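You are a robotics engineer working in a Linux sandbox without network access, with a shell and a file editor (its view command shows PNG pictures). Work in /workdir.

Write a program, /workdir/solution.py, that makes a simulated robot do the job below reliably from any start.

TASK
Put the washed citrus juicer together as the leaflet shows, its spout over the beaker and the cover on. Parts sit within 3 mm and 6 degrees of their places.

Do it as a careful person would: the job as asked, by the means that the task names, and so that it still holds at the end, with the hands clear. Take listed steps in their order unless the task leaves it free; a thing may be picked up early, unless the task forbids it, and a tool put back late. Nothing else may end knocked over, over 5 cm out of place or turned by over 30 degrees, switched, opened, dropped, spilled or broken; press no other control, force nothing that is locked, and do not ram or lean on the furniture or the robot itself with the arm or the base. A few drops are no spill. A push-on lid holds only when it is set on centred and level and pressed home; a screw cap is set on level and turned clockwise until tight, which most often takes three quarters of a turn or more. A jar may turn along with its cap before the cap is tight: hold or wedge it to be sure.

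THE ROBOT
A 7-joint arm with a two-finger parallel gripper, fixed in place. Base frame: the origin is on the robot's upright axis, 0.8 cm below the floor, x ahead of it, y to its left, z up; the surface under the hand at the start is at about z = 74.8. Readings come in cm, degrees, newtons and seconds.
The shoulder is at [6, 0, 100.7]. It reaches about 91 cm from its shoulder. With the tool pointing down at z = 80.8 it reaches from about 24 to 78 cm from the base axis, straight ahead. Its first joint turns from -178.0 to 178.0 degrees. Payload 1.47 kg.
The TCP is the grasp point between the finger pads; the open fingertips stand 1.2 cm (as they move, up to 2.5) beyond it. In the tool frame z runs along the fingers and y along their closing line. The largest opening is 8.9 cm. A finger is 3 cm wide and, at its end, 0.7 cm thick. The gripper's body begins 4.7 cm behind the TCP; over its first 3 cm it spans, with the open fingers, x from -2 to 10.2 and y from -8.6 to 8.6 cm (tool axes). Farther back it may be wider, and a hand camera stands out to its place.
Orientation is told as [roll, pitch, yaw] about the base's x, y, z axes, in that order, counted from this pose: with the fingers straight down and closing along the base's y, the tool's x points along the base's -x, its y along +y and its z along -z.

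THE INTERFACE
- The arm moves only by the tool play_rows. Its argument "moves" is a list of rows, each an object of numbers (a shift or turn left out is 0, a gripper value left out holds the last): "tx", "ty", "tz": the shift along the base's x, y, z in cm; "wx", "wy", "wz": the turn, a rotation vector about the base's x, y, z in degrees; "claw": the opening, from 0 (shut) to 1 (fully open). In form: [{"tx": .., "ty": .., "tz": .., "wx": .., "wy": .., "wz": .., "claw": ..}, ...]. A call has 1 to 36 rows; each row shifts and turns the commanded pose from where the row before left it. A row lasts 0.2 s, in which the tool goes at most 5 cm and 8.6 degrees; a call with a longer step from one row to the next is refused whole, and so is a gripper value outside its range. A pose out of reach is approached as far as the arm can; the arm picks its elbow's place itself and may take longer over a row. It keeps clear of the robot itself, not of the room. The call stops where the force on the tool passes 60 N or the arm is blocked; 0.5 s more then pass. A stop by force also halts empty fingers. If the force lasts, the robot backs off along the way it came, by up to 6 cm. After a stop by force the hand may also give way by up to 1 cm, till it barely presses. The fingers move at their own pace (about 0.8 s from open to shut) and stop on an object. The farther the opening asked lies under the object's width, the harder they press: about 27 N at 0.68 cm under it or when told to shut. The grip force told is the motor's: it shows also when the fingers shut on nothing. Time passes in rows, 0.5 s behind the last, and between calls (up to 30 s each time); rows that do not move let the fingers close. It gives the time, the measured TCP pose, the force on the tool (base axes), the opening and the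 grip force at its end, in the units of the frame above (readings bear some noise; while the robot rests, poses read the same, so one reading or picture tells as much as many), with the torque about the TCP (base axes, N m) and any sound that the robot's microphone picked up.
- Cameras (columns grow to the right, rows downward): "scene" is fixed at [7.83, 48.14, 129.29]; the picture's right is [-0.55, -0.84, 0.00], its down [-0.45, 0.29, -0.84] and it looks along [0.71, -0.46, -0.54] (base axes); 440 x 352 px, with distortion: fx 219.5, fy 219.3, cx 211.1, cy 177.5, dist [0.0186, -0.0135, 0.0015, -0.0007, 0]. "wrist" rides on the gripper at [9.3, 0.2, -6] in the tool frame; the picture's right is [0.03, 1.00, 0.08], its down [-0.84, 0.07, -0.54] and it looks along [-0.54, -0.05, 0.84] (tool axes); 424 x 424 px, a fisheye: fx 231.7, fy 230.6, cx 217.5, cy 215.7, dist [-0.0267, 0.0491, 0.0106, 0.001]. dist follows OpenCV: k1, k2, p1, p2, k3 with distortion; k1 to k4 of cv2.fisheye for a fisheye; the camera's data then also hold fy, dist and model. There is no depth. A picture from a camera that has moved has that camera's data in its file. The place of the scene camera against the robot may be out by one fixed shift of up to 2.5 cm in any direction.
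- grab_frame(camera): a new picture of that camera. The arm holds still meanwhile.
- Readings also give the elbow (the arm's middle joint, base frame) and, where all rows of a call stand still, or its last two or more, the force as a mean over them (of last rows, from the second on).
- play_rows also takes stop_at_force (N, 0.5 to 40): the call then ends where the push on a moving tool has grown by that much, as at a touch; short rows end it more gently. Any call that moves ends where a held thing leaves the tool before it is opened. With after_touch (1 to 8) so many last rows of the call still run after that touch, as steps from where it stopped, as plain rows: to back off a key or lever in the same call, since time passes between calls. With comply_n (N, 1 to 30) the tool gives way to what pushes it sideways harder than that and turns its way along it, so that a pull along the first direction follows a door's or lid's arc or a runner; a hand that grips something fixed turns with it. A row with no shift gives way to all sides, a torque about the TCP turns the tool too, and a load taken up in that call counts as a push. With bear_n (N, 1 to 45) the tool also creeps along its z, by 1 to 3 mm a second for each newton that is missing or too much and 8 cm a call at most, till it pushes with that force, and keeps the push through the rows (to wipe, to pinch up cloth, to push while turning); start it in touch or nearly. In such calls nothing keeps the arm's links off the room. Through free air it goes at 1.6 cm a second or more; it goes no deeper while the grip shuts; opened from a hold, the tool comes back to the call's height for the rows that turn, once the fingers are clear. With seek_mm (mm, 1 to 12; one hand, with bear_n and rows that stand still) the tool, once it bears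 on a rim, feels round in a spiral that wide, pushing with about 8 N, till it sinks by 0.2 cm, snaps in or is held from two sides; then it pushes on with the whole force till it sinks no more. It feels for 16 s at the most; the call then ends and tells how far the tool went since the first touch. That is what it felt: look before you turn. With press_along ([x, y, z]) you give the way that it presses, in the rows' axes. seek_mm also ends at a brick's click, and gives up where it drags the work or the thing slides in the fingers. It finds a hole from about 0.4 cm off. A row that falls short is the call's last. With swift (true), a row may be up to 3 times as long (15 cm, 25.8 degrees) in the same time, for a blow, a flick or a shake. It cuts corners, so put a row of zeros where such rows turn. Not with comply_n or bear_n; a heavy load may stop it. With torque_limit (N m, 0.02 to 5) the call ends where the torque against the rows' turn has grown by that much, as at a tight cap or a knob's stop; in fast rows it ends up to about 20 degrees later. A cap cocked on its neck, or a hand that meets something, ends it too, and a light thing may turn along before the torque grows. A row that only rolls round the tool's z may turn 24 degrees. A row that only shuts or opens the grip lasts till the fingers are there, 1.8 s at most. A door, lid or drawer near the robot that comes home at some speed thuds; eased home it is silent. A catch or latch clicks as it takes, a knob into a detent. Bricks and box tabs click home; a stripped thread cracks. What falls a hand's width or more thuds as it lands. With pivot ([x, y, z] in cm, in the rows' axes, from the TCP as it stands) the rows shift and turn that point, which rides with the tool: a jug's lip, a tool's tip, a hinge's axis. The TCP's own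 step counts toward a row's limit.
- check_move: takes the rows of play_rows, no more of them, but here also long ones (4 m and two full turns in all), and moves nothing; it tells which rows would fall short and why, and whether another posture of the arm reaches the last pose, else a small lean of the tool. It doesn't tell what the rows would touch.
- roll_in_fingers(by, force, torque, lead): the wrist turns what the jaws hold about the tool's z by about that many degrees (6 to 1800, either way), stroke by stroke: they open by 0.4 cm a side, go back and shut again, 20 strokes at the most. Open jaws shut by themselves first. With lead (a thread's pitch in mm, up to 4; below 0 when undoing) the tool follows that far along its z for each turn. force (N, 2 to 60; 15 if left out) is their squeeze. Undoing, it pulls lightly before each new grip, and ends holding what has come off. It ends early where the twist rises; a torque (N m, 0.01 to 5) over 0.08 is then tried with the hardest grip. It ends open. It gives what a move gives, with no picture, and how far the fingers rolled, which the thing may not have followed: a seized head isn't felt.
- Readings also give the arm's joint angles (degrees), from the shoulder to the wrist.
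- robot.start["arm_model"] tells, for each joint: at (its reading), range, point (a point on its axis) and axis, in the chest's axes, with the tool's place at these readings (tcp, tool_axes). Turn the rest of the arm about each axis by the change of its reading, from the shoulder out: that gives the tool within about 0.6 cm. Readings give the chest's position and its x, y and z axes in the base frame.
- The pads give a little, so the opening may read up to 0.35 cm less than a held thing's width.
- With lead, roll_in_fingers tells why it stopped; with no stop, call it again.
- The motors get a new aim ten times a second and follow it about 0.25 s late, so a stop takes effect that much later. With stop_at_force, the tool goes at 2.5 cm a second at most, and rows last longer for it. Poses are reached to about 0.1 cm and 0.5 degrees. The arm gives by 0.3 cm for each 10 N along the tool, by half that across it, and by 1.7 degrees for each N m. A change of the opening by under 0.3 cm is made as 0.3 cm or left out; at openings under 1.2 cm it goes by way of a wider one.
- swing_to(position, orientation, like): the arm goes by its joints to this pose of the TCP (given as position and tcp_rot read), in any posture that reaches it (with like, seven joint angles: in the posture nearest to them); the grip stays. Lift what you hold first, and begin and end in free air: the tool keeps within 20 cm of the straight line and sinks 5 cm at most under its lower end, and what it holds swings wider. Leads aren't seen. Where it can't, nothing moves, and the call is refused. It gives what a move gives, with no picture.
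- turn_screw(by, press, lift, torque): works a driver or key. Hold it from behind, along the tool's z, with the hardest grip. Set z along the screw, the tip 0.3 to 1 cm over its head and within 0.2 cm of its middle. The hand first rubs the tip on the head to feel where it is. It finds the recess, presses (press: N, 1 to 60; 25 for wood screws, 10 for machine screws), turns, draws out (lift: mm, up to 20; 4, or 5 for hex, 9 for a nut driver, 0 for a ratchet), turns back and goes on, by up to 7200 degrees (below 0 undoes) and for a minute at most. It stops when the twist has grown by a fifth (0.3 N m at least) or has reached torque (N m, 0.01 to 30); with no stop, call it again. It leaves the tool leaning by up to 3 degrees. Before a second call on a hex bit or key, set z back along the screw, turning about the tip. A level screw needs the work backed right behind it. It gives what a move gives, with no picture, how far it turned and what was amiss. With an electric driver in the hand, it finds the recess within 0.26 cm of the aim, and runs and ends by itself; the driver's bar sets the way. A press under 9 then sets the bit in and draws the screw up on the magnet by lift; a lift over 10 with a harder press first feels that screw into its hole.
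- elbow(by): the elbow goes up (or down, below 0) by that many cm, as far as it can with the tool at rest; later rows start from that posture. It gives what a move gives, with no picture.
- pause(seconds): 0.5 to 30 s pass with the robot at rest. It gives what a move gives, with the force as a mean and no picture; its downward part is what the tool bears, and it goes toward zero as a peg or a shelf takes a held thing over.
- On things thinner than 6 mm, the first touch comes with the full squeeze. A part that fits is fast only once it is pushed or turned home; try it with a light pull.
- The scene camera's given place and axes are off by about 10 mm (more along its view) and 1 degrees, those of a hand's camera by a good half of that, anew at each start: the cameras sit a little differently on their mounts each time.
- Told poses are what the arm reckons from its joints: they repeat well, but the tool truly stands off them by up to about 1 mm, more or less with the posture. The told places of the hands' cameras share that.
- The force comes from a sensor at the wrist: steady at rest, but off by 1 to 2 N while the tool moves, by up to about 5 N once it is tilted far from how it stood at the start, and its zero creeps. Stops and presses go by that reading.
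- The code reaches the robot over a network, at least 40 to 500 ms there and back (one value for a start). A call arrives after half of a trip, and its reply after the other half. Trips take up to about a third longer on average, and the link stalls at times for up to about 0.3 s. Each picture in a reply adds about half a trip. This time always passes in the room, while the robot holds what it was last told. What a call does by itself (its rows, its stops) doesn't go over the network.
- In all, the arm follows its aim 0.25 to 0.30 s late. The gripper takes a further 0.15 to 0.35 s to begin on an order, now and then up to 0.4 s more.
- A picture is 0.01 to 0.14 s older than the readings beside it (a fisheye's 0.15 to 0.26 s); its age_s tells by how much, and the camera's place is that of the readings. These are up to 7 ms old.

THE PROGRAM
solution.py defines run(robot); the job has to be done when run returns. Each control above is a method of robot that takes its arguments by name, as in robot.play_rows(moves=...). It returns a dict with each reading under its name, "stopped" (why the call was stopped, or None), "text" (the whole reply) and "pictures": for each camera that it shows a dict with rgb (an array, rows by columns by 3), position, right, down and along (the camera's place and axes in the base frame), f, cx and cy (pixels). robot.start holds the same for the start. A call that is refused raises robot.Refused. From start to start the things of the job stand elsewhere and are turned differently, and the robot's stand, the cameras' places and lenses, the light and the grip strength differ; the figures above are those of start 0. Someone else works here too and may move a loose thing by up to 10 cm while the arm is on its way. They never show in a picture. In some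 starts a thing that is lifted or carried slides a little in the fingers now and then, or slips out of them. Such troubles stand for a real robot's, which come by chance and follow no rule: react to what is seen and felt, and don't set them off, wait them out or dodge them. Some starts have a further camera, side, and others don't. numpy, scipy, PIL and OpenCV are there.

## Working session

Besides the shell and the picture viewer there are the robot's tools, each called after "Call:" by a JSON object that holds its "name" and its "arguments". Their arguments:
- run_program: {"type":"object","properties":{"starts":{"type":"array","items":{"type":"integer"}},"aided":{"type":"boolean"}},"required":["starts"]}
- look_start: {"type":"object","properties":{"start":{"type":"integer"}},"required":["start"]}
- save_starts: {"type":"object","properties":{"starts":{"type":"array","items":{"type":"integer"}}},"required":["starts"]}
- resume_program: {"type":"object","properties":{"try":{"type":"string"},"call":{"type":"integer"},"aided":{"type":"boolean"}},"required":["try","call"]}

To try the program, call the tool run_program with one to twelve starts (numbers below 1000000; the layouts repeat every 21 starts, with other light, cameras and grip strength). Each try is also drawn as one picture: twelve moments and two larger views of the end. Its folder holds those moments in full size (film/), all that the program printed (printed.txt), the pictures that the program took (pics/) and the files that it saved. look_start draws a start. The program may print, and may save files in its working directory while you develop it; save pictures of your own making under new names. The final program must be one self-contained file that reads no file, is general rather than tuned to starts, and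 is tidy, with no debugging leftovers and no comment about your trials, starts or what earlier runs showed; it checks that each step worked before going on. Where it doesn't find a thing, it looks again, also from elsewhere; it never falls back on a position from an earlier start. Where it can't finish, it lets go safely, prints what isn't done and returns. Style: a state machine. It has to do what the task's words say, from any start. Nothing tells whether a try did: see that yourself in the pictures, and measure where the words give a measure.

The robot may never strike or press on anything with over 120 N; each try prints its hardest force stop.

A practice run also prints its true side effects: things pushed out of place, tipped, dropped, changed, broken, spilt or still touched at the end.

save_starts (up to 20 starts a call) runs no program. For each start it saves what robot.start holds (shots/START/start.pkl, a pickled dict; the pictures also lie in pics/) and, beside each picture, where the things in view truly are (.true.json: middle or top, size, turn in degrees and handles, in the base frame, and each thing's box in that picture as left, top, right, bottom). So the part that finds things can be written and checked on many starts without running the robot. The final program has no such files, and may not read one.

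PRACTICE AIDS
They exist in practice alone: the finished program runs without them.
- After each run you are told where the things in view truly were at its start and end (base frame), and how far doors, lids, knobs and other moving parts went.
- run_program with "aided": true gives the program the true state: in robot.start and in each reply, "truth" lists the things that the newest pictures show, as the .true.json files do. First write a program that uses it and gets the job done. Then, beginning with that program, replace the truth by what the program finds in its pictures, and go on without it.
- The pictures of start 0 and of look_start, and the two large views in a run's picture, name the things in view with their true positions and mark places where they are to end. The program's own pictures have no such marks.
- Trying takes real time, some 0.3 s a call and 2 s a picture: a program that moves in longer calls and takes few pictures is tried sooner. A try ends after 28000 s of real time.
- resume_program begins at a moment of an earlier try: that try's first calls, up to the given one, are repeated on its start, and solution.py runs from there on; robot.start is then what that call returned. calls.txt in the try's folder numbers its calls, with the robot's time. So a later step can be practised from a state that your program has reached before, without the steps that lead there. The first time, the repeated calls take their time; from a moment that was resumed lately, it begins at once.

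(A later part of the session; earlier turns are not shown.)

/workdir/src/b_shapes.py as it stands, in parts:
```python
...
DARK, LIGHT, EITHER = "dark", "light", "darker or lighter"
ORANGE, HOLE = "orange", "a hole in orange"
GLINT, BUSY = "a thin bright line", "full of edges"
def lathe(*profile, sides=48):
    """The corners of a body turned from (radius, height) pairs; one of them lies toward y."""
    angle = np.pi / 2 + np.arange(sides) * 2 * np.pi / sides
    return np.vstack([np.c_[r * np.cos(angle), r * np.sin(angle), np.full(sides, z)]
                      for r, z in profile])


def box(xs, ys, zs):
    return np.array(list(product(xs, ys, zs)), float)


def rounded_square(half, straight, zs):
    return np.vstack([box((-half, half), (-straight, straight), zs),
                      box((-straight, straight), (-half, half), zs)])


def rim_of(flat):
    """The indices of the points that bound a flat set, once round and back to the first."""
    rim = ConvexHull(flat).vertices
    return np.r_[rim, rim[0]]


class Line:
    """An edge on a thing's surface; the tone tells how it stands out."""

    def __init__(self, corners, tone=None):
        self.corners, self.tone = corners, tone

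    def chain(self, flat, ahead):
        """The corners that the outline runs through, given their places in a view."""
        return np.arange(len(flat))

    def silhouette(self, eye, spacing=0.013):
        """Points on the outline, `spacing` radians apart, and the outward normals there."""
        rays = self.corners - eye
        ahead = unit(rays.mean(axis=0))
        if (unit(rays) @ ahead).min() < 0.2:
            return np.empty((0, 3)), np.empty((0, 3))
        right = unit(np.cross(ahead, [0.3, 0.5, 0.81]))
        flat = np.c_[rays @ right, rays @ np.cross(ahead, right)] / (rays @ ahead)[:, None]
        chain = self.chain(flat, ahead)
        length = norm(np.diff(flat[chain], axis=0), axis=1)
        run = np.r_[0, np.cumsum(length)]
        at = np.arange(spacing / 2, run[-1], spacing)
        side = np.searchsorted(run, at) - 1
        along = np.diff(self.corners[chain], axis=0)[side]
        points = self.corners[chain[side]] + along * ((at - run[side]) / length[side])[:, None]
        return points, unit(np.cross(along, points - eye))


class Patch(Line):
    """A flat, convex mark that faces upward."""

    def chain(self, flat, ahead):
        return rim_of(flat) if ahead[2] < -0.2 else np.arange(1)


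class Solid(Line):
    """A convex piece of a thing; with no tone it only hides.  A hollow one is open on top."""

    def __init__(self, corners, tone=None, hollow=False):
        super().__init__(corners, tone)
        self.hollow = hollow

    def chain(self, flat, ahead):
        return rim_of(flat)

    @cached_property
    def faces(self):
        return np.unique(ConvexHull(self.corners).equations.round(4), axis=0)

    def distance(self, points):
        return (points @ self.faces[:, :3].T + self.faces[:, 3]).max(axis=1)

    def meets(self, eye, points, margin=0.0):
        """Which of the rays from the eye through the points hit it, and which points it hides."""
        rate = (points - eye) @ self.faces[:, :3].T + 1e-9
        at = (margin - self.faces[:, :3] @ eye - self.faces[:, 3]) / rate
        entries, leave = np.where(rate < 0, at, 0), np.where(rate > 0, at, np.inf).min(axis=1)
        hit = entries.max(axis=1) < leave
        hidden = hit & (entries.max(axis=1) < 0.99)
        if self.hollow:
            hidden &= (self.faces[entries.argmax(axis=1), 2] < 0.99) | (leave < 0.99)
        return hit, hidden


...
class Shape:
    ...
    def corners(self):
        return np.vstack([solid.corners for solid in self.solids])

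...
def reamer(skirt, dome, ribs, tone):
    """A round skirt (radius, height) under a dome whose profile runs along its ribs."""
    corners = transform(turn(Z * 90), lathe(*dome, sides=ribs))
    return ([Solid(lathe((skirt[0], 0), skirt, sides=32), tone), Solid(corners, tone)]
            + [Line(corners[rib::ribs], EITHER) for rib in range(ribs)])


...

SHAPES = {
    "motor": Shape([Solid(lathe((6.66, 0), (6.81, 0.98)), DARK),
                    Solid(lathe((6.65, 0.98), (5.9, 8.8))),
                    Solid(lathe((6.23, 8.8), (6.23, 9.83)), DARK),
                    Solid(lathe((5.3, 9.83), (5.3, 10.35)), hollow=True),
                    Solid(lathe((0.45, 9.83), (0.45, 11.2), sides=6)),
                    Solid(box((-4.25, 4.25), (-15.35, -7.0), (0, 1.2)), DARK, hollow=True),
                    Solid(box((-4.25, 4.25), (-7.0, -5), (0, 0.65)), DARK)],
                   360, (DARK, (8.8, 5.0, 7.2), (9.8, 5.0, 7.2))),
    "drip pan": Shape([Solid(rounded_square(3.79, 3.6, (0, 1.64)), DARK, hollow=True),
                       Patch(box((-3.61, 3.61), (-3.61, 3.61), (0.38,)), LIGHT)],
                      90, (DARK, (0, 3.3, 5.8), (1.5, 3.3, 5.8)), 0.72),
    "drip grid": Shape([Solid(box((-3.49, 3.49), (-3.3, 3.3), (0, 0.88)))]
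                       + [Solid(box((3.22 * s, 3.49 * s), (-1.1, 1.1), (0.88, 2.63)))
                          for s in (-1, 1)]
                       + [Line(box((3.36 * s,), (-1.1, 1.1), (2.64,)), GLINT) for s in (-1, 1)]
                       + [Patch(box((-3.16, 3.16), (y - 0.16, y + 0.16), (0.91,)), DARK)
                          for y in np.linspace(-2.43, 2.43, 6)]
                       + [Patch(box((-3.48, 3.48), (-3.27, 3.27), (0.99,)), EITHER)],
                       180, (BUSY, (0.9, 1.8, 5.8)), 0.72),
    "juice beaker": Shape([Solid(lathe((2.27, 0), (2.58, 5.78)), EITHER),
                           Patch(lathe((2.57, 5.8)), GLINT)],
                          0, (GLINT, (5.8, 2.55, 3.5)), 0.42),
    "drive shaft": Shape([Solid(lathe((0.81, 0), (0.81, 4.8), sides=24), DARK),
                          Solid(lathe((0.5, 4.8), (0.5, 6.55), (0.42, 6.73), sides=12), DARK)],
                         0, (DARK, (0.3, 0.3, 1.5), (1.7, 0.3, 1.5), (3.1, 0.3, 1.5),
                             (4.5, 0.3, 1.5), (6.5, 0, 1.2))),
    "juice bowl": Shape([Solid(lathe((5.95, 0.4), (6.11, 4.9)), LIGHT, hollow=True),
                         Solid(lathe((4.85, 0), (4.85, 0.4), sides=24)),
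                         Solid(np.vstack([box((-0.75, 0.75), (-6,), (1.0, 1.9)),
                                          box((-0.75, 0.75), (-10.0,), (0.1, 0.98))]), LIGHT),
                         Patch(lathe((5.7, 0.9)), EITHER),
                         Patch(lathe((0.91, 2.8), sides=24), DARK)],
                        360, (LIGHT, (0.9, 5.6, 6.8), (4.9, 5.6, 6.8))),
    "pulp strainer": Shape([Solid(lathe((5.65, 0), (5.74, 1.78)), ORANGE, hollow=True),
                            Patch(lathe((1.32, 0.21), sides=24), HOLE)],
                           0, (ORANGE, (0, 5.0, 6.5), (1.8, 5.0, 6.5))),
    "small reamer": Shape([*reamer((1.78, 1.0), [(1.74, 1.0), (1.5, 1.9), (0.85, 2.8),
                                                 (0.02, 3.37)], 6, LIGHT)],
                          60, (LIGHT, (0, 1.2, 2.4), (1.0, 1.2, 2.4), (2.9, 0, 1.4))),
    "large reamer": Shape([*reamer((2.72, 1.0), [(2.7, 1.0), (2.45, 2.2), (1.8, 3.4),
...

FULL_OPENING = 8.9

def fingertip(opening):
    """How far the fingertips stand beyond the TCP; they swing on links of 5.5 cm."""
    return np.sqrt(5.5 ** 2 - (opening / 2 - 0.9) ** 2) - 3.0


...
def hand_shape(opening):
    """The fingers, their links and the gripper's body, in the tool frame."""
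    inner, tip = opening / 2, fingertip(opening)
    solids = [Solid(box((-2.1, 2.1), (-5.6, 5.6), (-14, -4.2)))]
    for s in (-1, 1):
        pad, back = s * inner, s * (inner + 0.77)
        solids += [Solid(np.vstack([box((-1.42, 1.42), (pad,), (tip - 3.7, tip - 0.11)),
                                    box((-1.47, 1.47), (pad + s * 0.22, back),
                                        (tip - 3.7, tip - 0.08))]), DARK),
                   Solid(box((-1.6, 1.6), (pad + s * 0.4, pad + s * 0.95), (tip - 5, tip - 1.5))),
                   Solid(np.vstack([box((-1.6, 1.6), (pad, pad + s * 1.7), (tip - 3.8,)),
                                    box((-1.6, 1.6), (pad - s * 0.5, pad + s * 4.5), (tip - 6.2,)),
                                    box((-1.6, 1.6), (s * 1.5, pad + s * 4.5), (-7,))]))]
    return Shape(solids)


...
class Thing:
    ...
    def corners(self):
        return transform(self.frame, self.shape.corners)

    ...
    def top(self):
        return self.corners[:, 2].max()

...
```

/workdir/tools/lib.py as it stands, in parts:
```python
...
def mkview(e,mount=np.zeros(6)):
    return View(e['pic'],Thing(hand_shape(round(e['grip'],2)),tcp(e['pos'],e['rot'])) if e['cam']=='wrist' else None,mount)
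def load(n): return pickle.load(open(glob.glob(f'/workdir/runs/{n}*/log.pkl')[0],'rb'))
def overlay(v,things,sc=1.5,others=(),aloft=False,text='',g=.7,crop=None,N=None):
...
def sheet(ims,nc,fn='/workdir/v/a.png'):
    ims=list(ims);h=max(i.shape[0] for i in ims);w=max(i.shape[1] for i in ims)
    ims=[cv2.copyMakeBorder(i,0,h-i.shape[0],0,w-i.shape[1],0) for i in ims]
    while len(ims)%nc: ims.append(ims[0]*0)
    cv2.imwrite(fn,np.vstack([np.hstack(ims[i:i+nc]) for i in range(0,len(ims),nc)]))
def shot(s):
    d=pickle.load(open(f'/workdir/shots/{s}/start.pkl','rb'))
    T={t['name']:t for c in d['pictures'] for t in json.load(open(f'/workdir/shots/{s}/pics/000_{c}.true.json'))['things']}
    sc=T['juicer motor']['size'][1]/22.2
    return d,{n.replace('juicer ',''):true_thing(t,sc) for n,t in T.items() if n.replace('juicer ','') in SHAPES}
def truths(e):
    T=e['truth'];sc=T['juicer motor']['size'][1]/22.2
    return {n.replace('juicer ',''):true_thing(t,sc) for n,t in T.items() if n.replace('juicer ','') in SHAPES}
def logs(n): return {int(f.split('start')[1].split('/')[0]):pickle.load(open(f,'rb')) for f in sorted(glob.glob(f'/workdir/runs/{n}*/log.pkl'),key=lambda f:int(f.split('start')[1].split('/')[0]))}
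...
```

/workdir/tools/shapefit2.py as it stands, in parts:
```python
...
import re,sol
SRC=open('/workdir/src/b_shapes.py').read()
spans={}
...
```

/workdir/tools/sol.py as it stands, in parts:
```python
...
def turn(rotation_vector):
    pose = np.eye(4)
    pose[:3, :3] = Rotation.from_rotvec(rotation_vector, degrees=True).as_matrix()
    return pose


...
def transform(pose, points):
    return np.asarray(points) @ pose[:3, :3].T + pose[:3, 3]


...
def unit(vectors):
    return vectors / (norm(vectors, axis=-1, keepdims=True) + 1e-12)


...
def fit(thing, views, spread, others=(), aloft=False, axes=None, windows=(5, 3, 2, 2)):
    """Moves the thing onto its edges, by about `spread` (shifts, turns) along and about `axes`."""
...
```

```bash
cd /workdir && python - <<'E'
p='src/b_shapes.py';s=open(p).read()
a=s.index('def rounded_square');b=s.index('def rim_of')
s=s[:a]+'''def rounded_square(*profile):
    """The corners of a square body with blunt edges, from (half width, height) pairs."""
    return np.vstack([box((-half + cut, half - cut), (-half + 0.2 - cut, half - 0.2 + cut), (z,))
                      for half, z in profile for cut in (0, 0.2)])


'''+s[b:]
a=s.index('SHAPES = {');b=s.index('FULL_OPENING')
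s=s[:a]+'''SHAPES = {
    "motor": Shape([Solid(lathe((6.68, 0), (6.84, 1.1)), DARK),
                    Solid(lathe((6.65, 1.1), (5.9, 8.83))),
                    Solid(lathe((6.25, 8.83), (6.25, 9.8)), DARK),
                    Solid(lathe((5.3, 9.8), (5.3, 10.35)), hollow=True),
                    Solid(lathe((0.45, 9.8), (0.45, 11.2), sides=6)),
                    Solid(box((-4.29, 4.29), (-15.36, -7.06), (0, 1.17)), DARK, hollow=True),
                    Solid(box((-4.29, 4.29), (-7.06, -5), (0, 0.61)), DARK)],
                   360, (DARK, (8.8, 5.0, 7.2), (9.8, 5.0, 7.2))),
    "drip pan": Shape([Solid(rounded_square((3.7, 0), (3.85, 1.66)), DARK, hollow=True),
                       Patch(box((-3.41, 3.41), (-3.41, 3.41), (0.42,)), LIGHT)],
                      90, (DARK, (0, 3.3, 5.8), (1.5, 3.3, 5.8)), 0.72),
    "drip grid": Shape([Solid(box((-3.49, 3.49), (-3.3, 3.3), (0, 0.95)))]
                       + [Solid(box((3.22 * s, 3.49 * s), (-1.1, 1.1), (0.95, 2.6)))
                          for s in (-1, 1)]
                       + [Line(box((3.34 * s,), (-1.1, 1.1), (2.6,)), GLINT) for s in (-1, 1)]
                       + [Patch(box((-3.2, 3.2), (y - 0.15, y + 0.15), (0.98,)), DARK)
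                          for y in np.linspace(-2.43, 2.43, 6)]
                       + [Patch(box((-3.48, 3.48), (-3.27, 3.27), (0.98,)), EITHER)],
                       180, (BUSY, (0.9, 1.8, 5.8)), 0.72),
    "juice beaker": Shape([Solid(lathe((2.3, 0), (2.56, 5.76)), EITHER),
                           Patch(lathe((2.59, 5.79)), GLINT)],
                          0, (GLINT, (5.8, 2.55, 3.5)), 0.42),
    "drive shaft": Shape([Solid(lathe((0.83, 0), (0.83, 4.71), sides=24), DARK),
                          Solid(lathe((0.5, 4.71), (0.5, 6.54), (0.42, 6.7), sides=12), DARK)],
                         0, (DARK, (0.3, 0.3, 1.5), (1.7, 0.3, 1.5), (3.1, 0.3, 1.5),
                             (4.5, 0.3, 1.5), (6.5, 0, 1.2))),
    "juice bowl": Shape([Solid(lathe((6.12, 1.24), (6.12, 4.87)), LIGHT, hollow=True),
                         Solid(lathe((4.85, 0), (4.85, 1.24), sides=24)),
                         Solid(np.vstack([box((-0.76, 0.76), (-6,), (0.99, 1.96)),
                                          box((-0.76, 0.76), (-9.83,), (0.11, 0.96))]), LIGHT),
                         Patch(lathe((5.85, 1.44)), EITHER),
                         Patch(lathe((0.97, 2.51), sides=24), DARK)],
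                        360, (LIGHT, (0.9, 5.6, 6.8), (4.9, 5.6, 6.8))),
    "pulp strainer": Shape([Solid(lathe((5.7, 0), (5.7, 1.8)), ORANGE, hollow=True),
                            Patch(lathe((1.33, 0.24), sides=24), HOLE)],
                           0, (ORANGE, (0, 5.0, 6.5), (1.8, 5.0, 6.5))),
    "small reamer": Shape([*reamer((1.8, 1.02), [(1.8, 1.02), (1.51, 1.9), (0.87, 2.87),
                                                 (0.05, 3.36)], 6, LIGHT)],
                          60, (LIGHT, (0, 1.2, 2.4), (1.0, 1.2, 2.4), (2.9, 0, 1.4))),
    "large reamer": Shape([*reamer((2.73, 1.0), [(2.73, 1.0), (2.52, 2.27), (1.97, 3.38),
                                                 (1.05, 4.39), (0.05, 4.86)], 8, ORANGE)],
                          45, (ORANGE, (0, 2.1, 3.4), (1.0, 2.1, 3.4), (3.4, 1.0, 2.4))),
    "dust cover": Shape([Solid(lathe((1.13, 6.3), (1.21, 7.8), sides=24), DARK),
                         Solid(lathe((6.11, 0.9), (5.98, 3.33), (3.32, 6.4)), EITHER),
                         Solid(lathe((6.15, 0), (6.65, 0.9)), EITHER)],
                        0, (DARK, (6.5, 0.6, 1.8), (7.9, 0.6, 1.8)), 0.46),
}

'''+s[b:]
s=s.replace('0.77)','0.82)').replace('tip - 0.11','tip - 0.1').replace('1.47, 1.47','1.5, 1.5')
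open(p,'w').write(s)
E
cd tools; cat > t7.py <<'E'
from lib import *
ims=[];C=pickle.load(open('/workdir/v/cal3.pkl','rb'))
s=int(sys.argv[1]);N=int(sys.argv[2]);L=logs('02[01]_start%d'%s)[s]
for i in sys.argv[3:]:
    e=L[int(i.rstrip('h'))];n=e['tag'].split(' ',2)[2];T=truths(e);v=mkview(e,C[s][:6])
    if i[-1]=='h':
        t=v.hand;c=Thing(Shape([Solid(box((-1.5,1.5),(e['grip']/2,e['grip']/2+1),(fingertip(e['grip'])-3.7,fingertip(e['grip']))))]),t.pose)
        ims.append(overlay(v,[t],crop=c,N=N,g=.6));continue
    t=T.pop(n);t=fit(t,[v],[.05,.05,.05,.1,.1,.5],list(T.values()),True)
    ims.append(overlay(v,[t],others=list(T.values()),aloft=True,crop=t,N=N,g=.8))
sheet(ims,1700//N)
E
python t7.py 10 560 38 36 15 82 3h 38h
```

```text
(no output)
```

View /workdir/v/a.png

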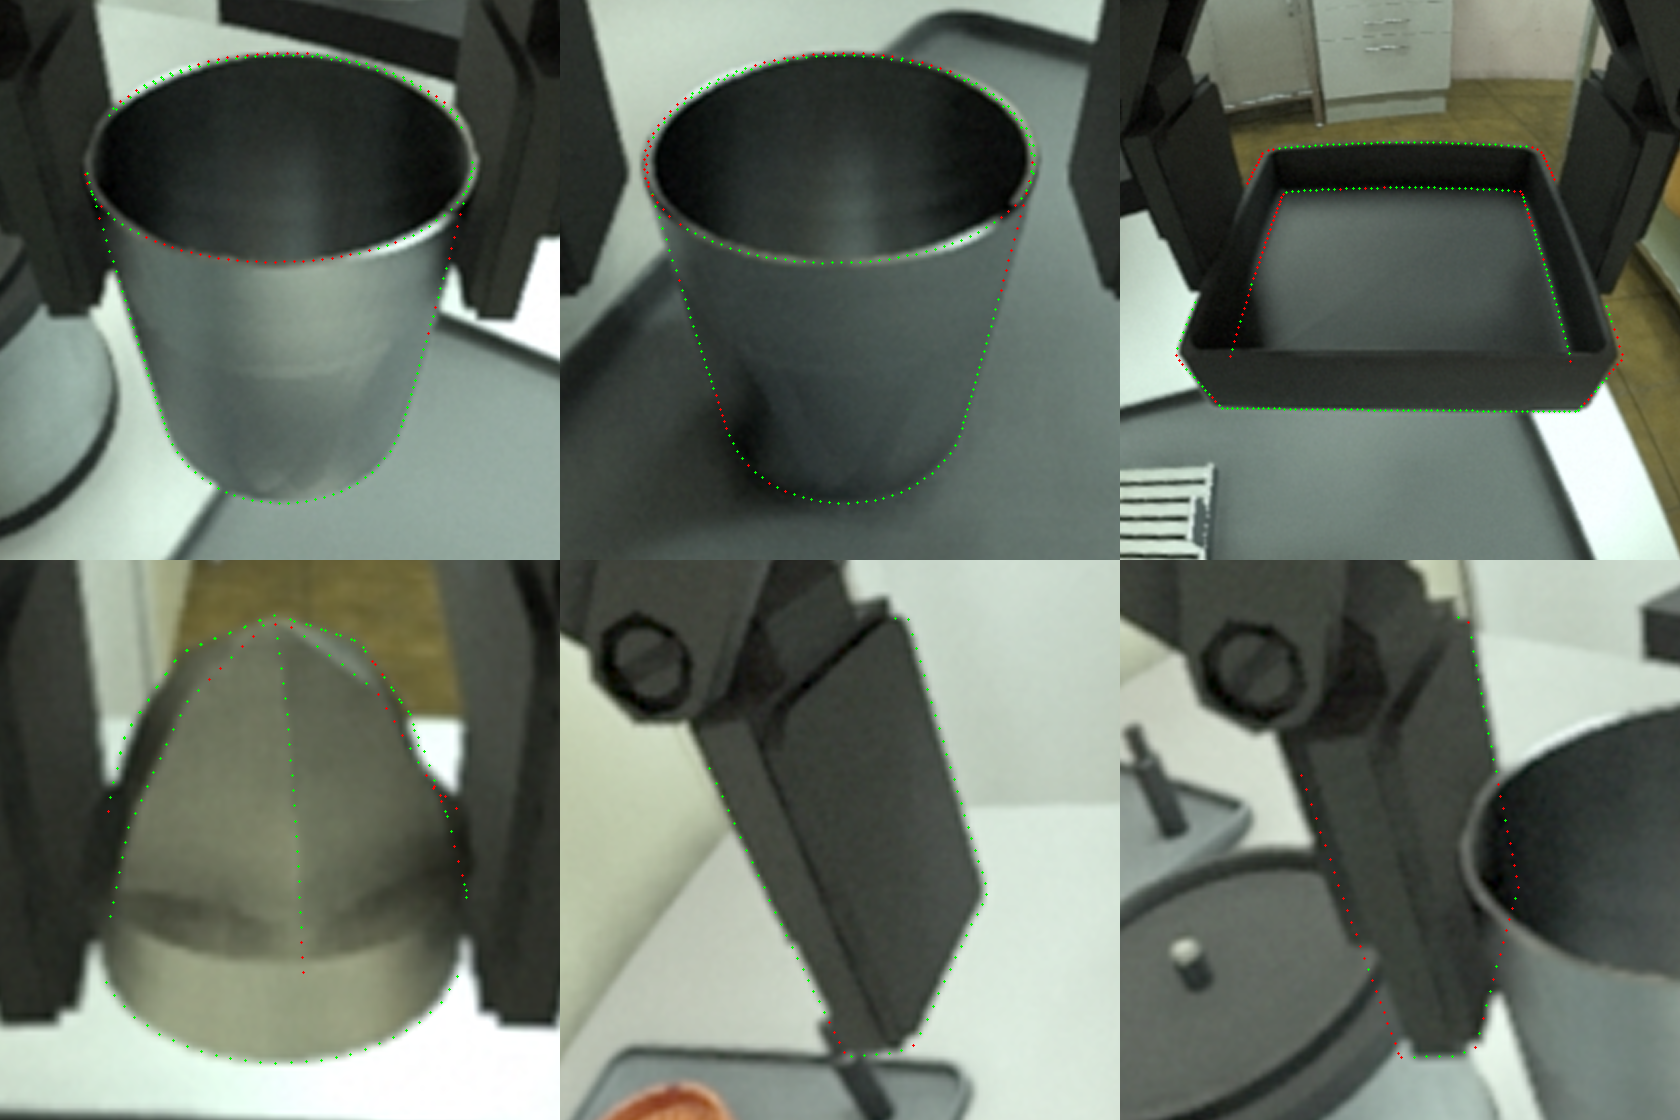

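```bash
cd /workdir && python - <<'E'
p='src/b_shapes.py';s=open(p).read()
a=s.index('def rounded_square');b=s.index('def rim_of')
s=s[:a]+'''def rounded(half_x, half_y, radius, z):
    """The corners of a level rectangle with rounded corners."""
    arcs = transform(turn(Z * 15), lathe((radius / np.cos(np.radians(15)), z), sides=12))
    return arcs + np.sign(arcs) * [half_x - radius, half_y - radius, 0]


'''+s[b:]
s=s.replace('''Solid(rounded_square((3.7, 0), (3.85, 1.66)), DARK, hollow=True),''','''Solid(np.vstack([rounded(3.7, 3.7, 0.5, 0), rounded(3.85, 3.85, 0.6, 1.66)]),
                             DARK, hollow=True),''')
s=s.replace('''Patch(lathe((2.59, 5.79)), GLINT)],''','''Patch(lathe((2.59, 5.79)), GLINT), Patch(lathe((2.48, 5.78)), DARK)],''')
s=s.replace('''    """An edge on a thing's surface; the tone tells how it stands out."""
''','''    """A fine edge on a thing's surface; the tone tells how it stands out."""
    sight = 26.0            # how far off it can be made out
''')
s=s.replace('''        if (unit(rays) @ ahead).min() < 0.2:''','''        if (unit(rays) @ ahead).min() < 0.2 or norm(rays[0]) > self.sight:''')
s=s.replace('''    """A flat, convex mark that faces upward."""
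''','''    """A flat, convex mark that faces upward."""
    sight = np.inf
''')
s=s.replace('''A hollow one is open on top."""
''','''A hollow one is open on top."""
    sight = np.inf
''')
open(p,'w').write(s)
E
cd tools && python shapefit2.py write | cut -c1-330 | head -12; sed -n '/^SHAPES/,/^}/p' ../src/b_shapes.py
```

```text
3429 1646
motor 6.84>6.85 1.1>1.16 8.83>8.84 9.8>9.81 7.06>7.08 1.17>1.18 | 0:0.25/1.00 2:0.17/0.99 5:0.22/1.00 6:0.23/1.00
drip pan 3.7>3.75 0.5>0.30 0.6>0.51 1.66>1.58 3.41>3.39 0.42>0.44 | 0:0.59/1.00 0n:0.38/0.99 1:0.33/0.99 1n:0.75/0.91
drip grid 2.6>2.47 3.34>3.32 0.98>1.00 3.48>3.47 | 3:0.30/0.89 3n:0.89/0.78 4:0.43/0.93 4n:1.00/0.77 5:0.20/1.00 5n:0.20/0.99 6:0.20/1.00 6n:0.20/0.99 7:0.21/1.00 7n:0.20/1.00 8:0.20/1.00 8n:0.21/1.00 9:0.19/1.00 9n:0.21/1.00 10:0.20/1.00 10n:0.21/0.99 11:0.24/1.00 11n:0.34/0.98
juice beaker 5.76>5.77 5.79>5.81 2.48>2.51 5.78>5.80 | 0:0.62/0.97 0n:0.62/0.97 1:0.73/0.53 1n:0.62/0.64 2:0.47/0.79 2n:0.30/0.98
drive shaft 0.42>0.43 | 0:0.22/0.99 0n:0.25/0.99 1:0.54/0.95 1n:0.33/0.97
juice bowl 1.24>1.28 4.87>4.89 0.99>1.00 1.96>2.01 9.83>9.76 0.11>0.13 0.96>0.95 1.44>1.47 2.51>2.53 | 0:0.18/0.98 0n:0.16/0.99 2:0.83/0.98 2n:0.40/0.96 3:0.36/0.85 3n:0.23/0.92 4:0.22/1.00 4n:0.14/1.00
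pulp strainer 5.7>5.69 1.8>1.81 | 0:0.31/0.99 0n:0.17/0.98 1:0.21/1.00 1n:0.21/1.00
small reamer 1.8>1.81 1.02>1.14 1.51>1.42 1.9>2.03 0.05>0.10 3.36>3.34 | 0:0.29/0.99 0n:0.26/0.99 1:1.17/1.00 1n:0.54/0.98 2:0.27/0.84 2n:0.24/0.92 3:0.24/0.77 3n:0.31/0.98 4:0.36/0.80 4n:0.31/0.93 5:0.26/0.84 5n:0.32/0.96 6:0.30/0.77 6n:0.28/0.98 7:0.42/0.84 7n:0.28/0.95
large reamer 2.73>2.74 1.0>1.10 2.52>2.58 2.27>2.15 1.97>1.98 3.38>3.37 0.05>0.15 4.86>4.82 | 0:0.26/1.00 0n:0.26/0.99 1:0.89/1.00 1n:0.45/0.97 2:0.21/0.90 2n:0.44/0.99 3:0.23/0.87 3n:0.24/0.89 4:0.23/0.96 4n:0.33/0.97 5:0.28/0.86 5n:0.29/0.93 6:0.29/0.84 6n:0.34/0.91 7:0.20/0.93 7n:0.28/0.89 8:0.21/0.95 8n:0.28/0.97 9:0.32/0.84
dust cover 1.13>1.12 6.3>6.27 6.11>6.12 0.9>0.94 5.98>5.96 3.33>3.38 3.32>3.38 6.4>6.37 6.15>6.07 | 0:0.17/1.00 0n:0.17/1.00 1:0.38/0.77 1n:0.34/0.81 2:0.31/0.78 2n:0.31/0.79
hand 0.82>0.81 1.42>1.43 3.7>3.72 0.1>0.11 0.22>0.23 0.08>0.10 | 1n:0.49/0.97 4n:0.46/0.99
SHAPES = {
    "motor": Shape([Solid(lathe((6.69, 0), (6.85, 1.16)), DARK),
                    Solid(lathe((6.65, 1.16), (5.90, 8.84))),
                    Solid(lathe((6.25, 8.84), (6.25, 9.81)), DARK),
                    Solid(lathe((5.30, 9.81), (5.30, 10.35)), hollow=True),
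                    Solid(lathe((0.45, 9.81), (0.45, 11.20), sides=6)),
                    Solid(box((-4.29, 4.29), (-15.36, -7.08), (0, 1.18)), DARK, hollow=True),
                    Solid(box((-4.29, 4.29), (-7.08, -5), (0, 0.61)), DARK)],
                   360, (DARK, (8.8, 5.0, 7.2), (9.8, 5.0, 7.2))),
    "drip pan": Shape([Solid(np.vstack([rounded(3.75, 3.75, 0.30, 0), rounded(3.85, 3.85, 0.51, 1.58)]),
                             DARK, hollow=True),
                       Patch(box((-3.39, 3.39), (-3.39, 3.39), (0.44,)), LIGHT)],
                      90, (DARK, (0, 3.3, 5.8), (1.5, 3.3, 5.8)), 0.72),
    "drip grid": Shape([Solid(box((-3.49, 3.49), (-3.30, 3.30), (0, 0.95)))]
                       + [Solid(box((3.22 * s, 3.49 * s), (-1.10, 1.10), (0.95, 2.47)))
                          for s in (-1, 1)]
                       + [Line(box((3.32 * s,), (-1.10, 1.10), (2.47,)), GLINT) for s in (-1, 1)]
                       + [Patch(box((-3.20, 3.20), (y - 0.15, y + 0.15), (1.00,)), DARK)
                          for y in np.linspace(-2.43, 2.43, 6)]
                       + [Patch(box((-3.47, 3.47), (-3.27, 3.27), (1.00,)), EITHER)],
                       180, (BUSY, (0.9, 1.8, 5.8)), 0.72),
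    "juice beaker": Shape([Solid(lathe((2.30, 0), (2.56, 5.77)), EITHER),
                           Patch(lathe((2.59, 5.81)), GLINT), Patch(lathe((2.51, 5.80)), DARK)],
                          0, (GLINT, (5.8, 2.55, 3.5)), 0.42),
    "drive shaft": Shape([Solid(lathe((0.83, 0), (0.83, 4.71), sides=24), DARK),
                          Solid(lathe((0.50, 4.71), (0.50, 6.54), (0.43, 6.70), sides=12), DARK)],
                         0, (DARK, (0.3, 0.3, 1.5), (1.7, 0.3, 1.5), (3.1, 0.3, 1.5),
                             (4.5, 0.3, 1.5), (6.5, 0, 1.2))),
    "juice bowl": Shape([Solid(lathe((6.12, 1.28), (6.12, 4.89)), LIGHT, hollow=True),
                         Solid(lathe((4.85, 0), (4.85, 1.28), sides=24)),
                         Solid(np.vstack([box((-0.77, 0.77), (-6,), (1.00, 2.01)),
                                          box((-0.77, 0.77), (-9.76,), (0.13, 0.95))]), LIGHT),
                         Patch(lathe((5.85, 1.47)), EITHER),
                         Patch(lathe((0.97, 2.53), sides=24), DARK)],
                        360, (LIGHT, (0.9, 5.6, 6.8), (4.9, 5.6, 6.8))),
    "pulp strainer": Shape([Solid(lathe((5.69, 0), (5.69, 1.81)), ORANGE, hollow=True),
                            Patch(lathe((1.33, 0.24), sides=24), HOLE)],
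                           0, (ORANGE, (0, 5.0, 6.5), (1.8, 5.0, 6.5))),
    "small reamer": Shape([*reamer((1.81, 1.14), [(1.81, 1.14), (1.42, 2.03), (0.87, 2.87),
                                                 (0.10, 3.34)], 6, LIGHT)],
                          60, (LIGHT, (0, 1.2, 2.4), (1.0, 1.2, 2.4), (2.9, 0, 1.4))),
    "large reamer": Shape([*reamer((2.74, 1.10), [(2.74, 1.10), (2.58, 2.15), (1.98, 3.37),
                                                 (1.05, 4.39), (0.15, 4.82)], 8, ORANGE)],
                          45, (ORANGE, (0, 2.1, 3.4), (1.0, 2.1, 3.4), (3.4, 1.0, 2.4))),
    "dust cover": Shape([Solid(lathe((1.12, 6.27), (1.21, 7.80), sides=24), DARK),
                         Solid(lathe((6.12, 0.94), (5.96, 3.38), (3.38, 6.37)), EITHER),
                         Solid(lathe((6.07, 0), (6.65, 0.94)), EITHER)],
                        0, (DARK, (6.5, 0.6, 1.8), (7.9, 0.6, 1.8)), 0.46),
}
```

```bash
cd /workdir/tools && cat > t8.py <<'E'
from lib import *
ims=[]
for s,L in logs('013').items():
    e=[e for e in L if 'over' in e['tag']][0]
    ims.append(overlay(mkview(e),[],.62,text=str(s),g=.9))
    m=[tuple(e['truth']['juicer motor']['centre']+[e['truth']['juicer motor']['yaw']]) for e in L if 'juicer motor' in e['truth']]
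    if len(set(m))>1: print(s,[(L[i]['tag'],m[i-1],m[i]) for i in range(1,len(m)) if m[i]!=m[i-1]])
for s,L in logs('021').items():
    if s in(3,6,9,10,11):ims.append(overlay(mkview(L[5]),[],.62,text=str(s),g=.9))
sheet(ims,6)
for s,L in {**logs('020'),**logs('021')}.items():
    for i in range(3,len(L)):
        for n,t in L[i]['truth'].items():
            u=L[i-1]['truth'].get(n)
            if u and 'tray' not in n and norm(np.subtract(t['centre'],u['centre']))>1 and not(n in L[i]['tag'] and (L[i]['load'] is not None or L[i-1]['load'] is not None)): print(s,i,L[i]['tag'],'|',n,u['centre'],u.get('yaw'),t['centre'],t.get('yaw'),t.get('tilt'))
E
python t8.py
```

```text
7 [('12 cal', (49.0, -15.9, 80.2, 29.0), (43.8, -14.3, 80.2, 33.0))]
3 12 34 take drip pan | drip pan [50.7, 21.1, 76.3] 131.0 [53.7, 21.2, 76.3] 131.0 0
9 68 232 take pulp strainer | pulp strainer [53.4, -29.1, 75.2] -69.0 [54.3, -22.4, 75.2] -69.0 0
9 87 296 take small reamer | dust cover [69.0, -33.4, 78.5] 37.0 [68.5, -34.3, 78.5] 36.0 0
9 88 299 carry small reamer | large reamer [65.7, -21.3, 76.8] -9.0 [65.1, -20.1, 76.8] -15.0 0
9 88 299 carry small reamer | dust cover [68.5, -34.3, 78.5] 36.0 [65.7, -32.7, 78.5] 28.0 0
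11 56 191 take juice bowl | juice bowl [66.6, 27.2, 76.0] -160.0 [63.7, 28.2, 76.0] -159.0 0
```

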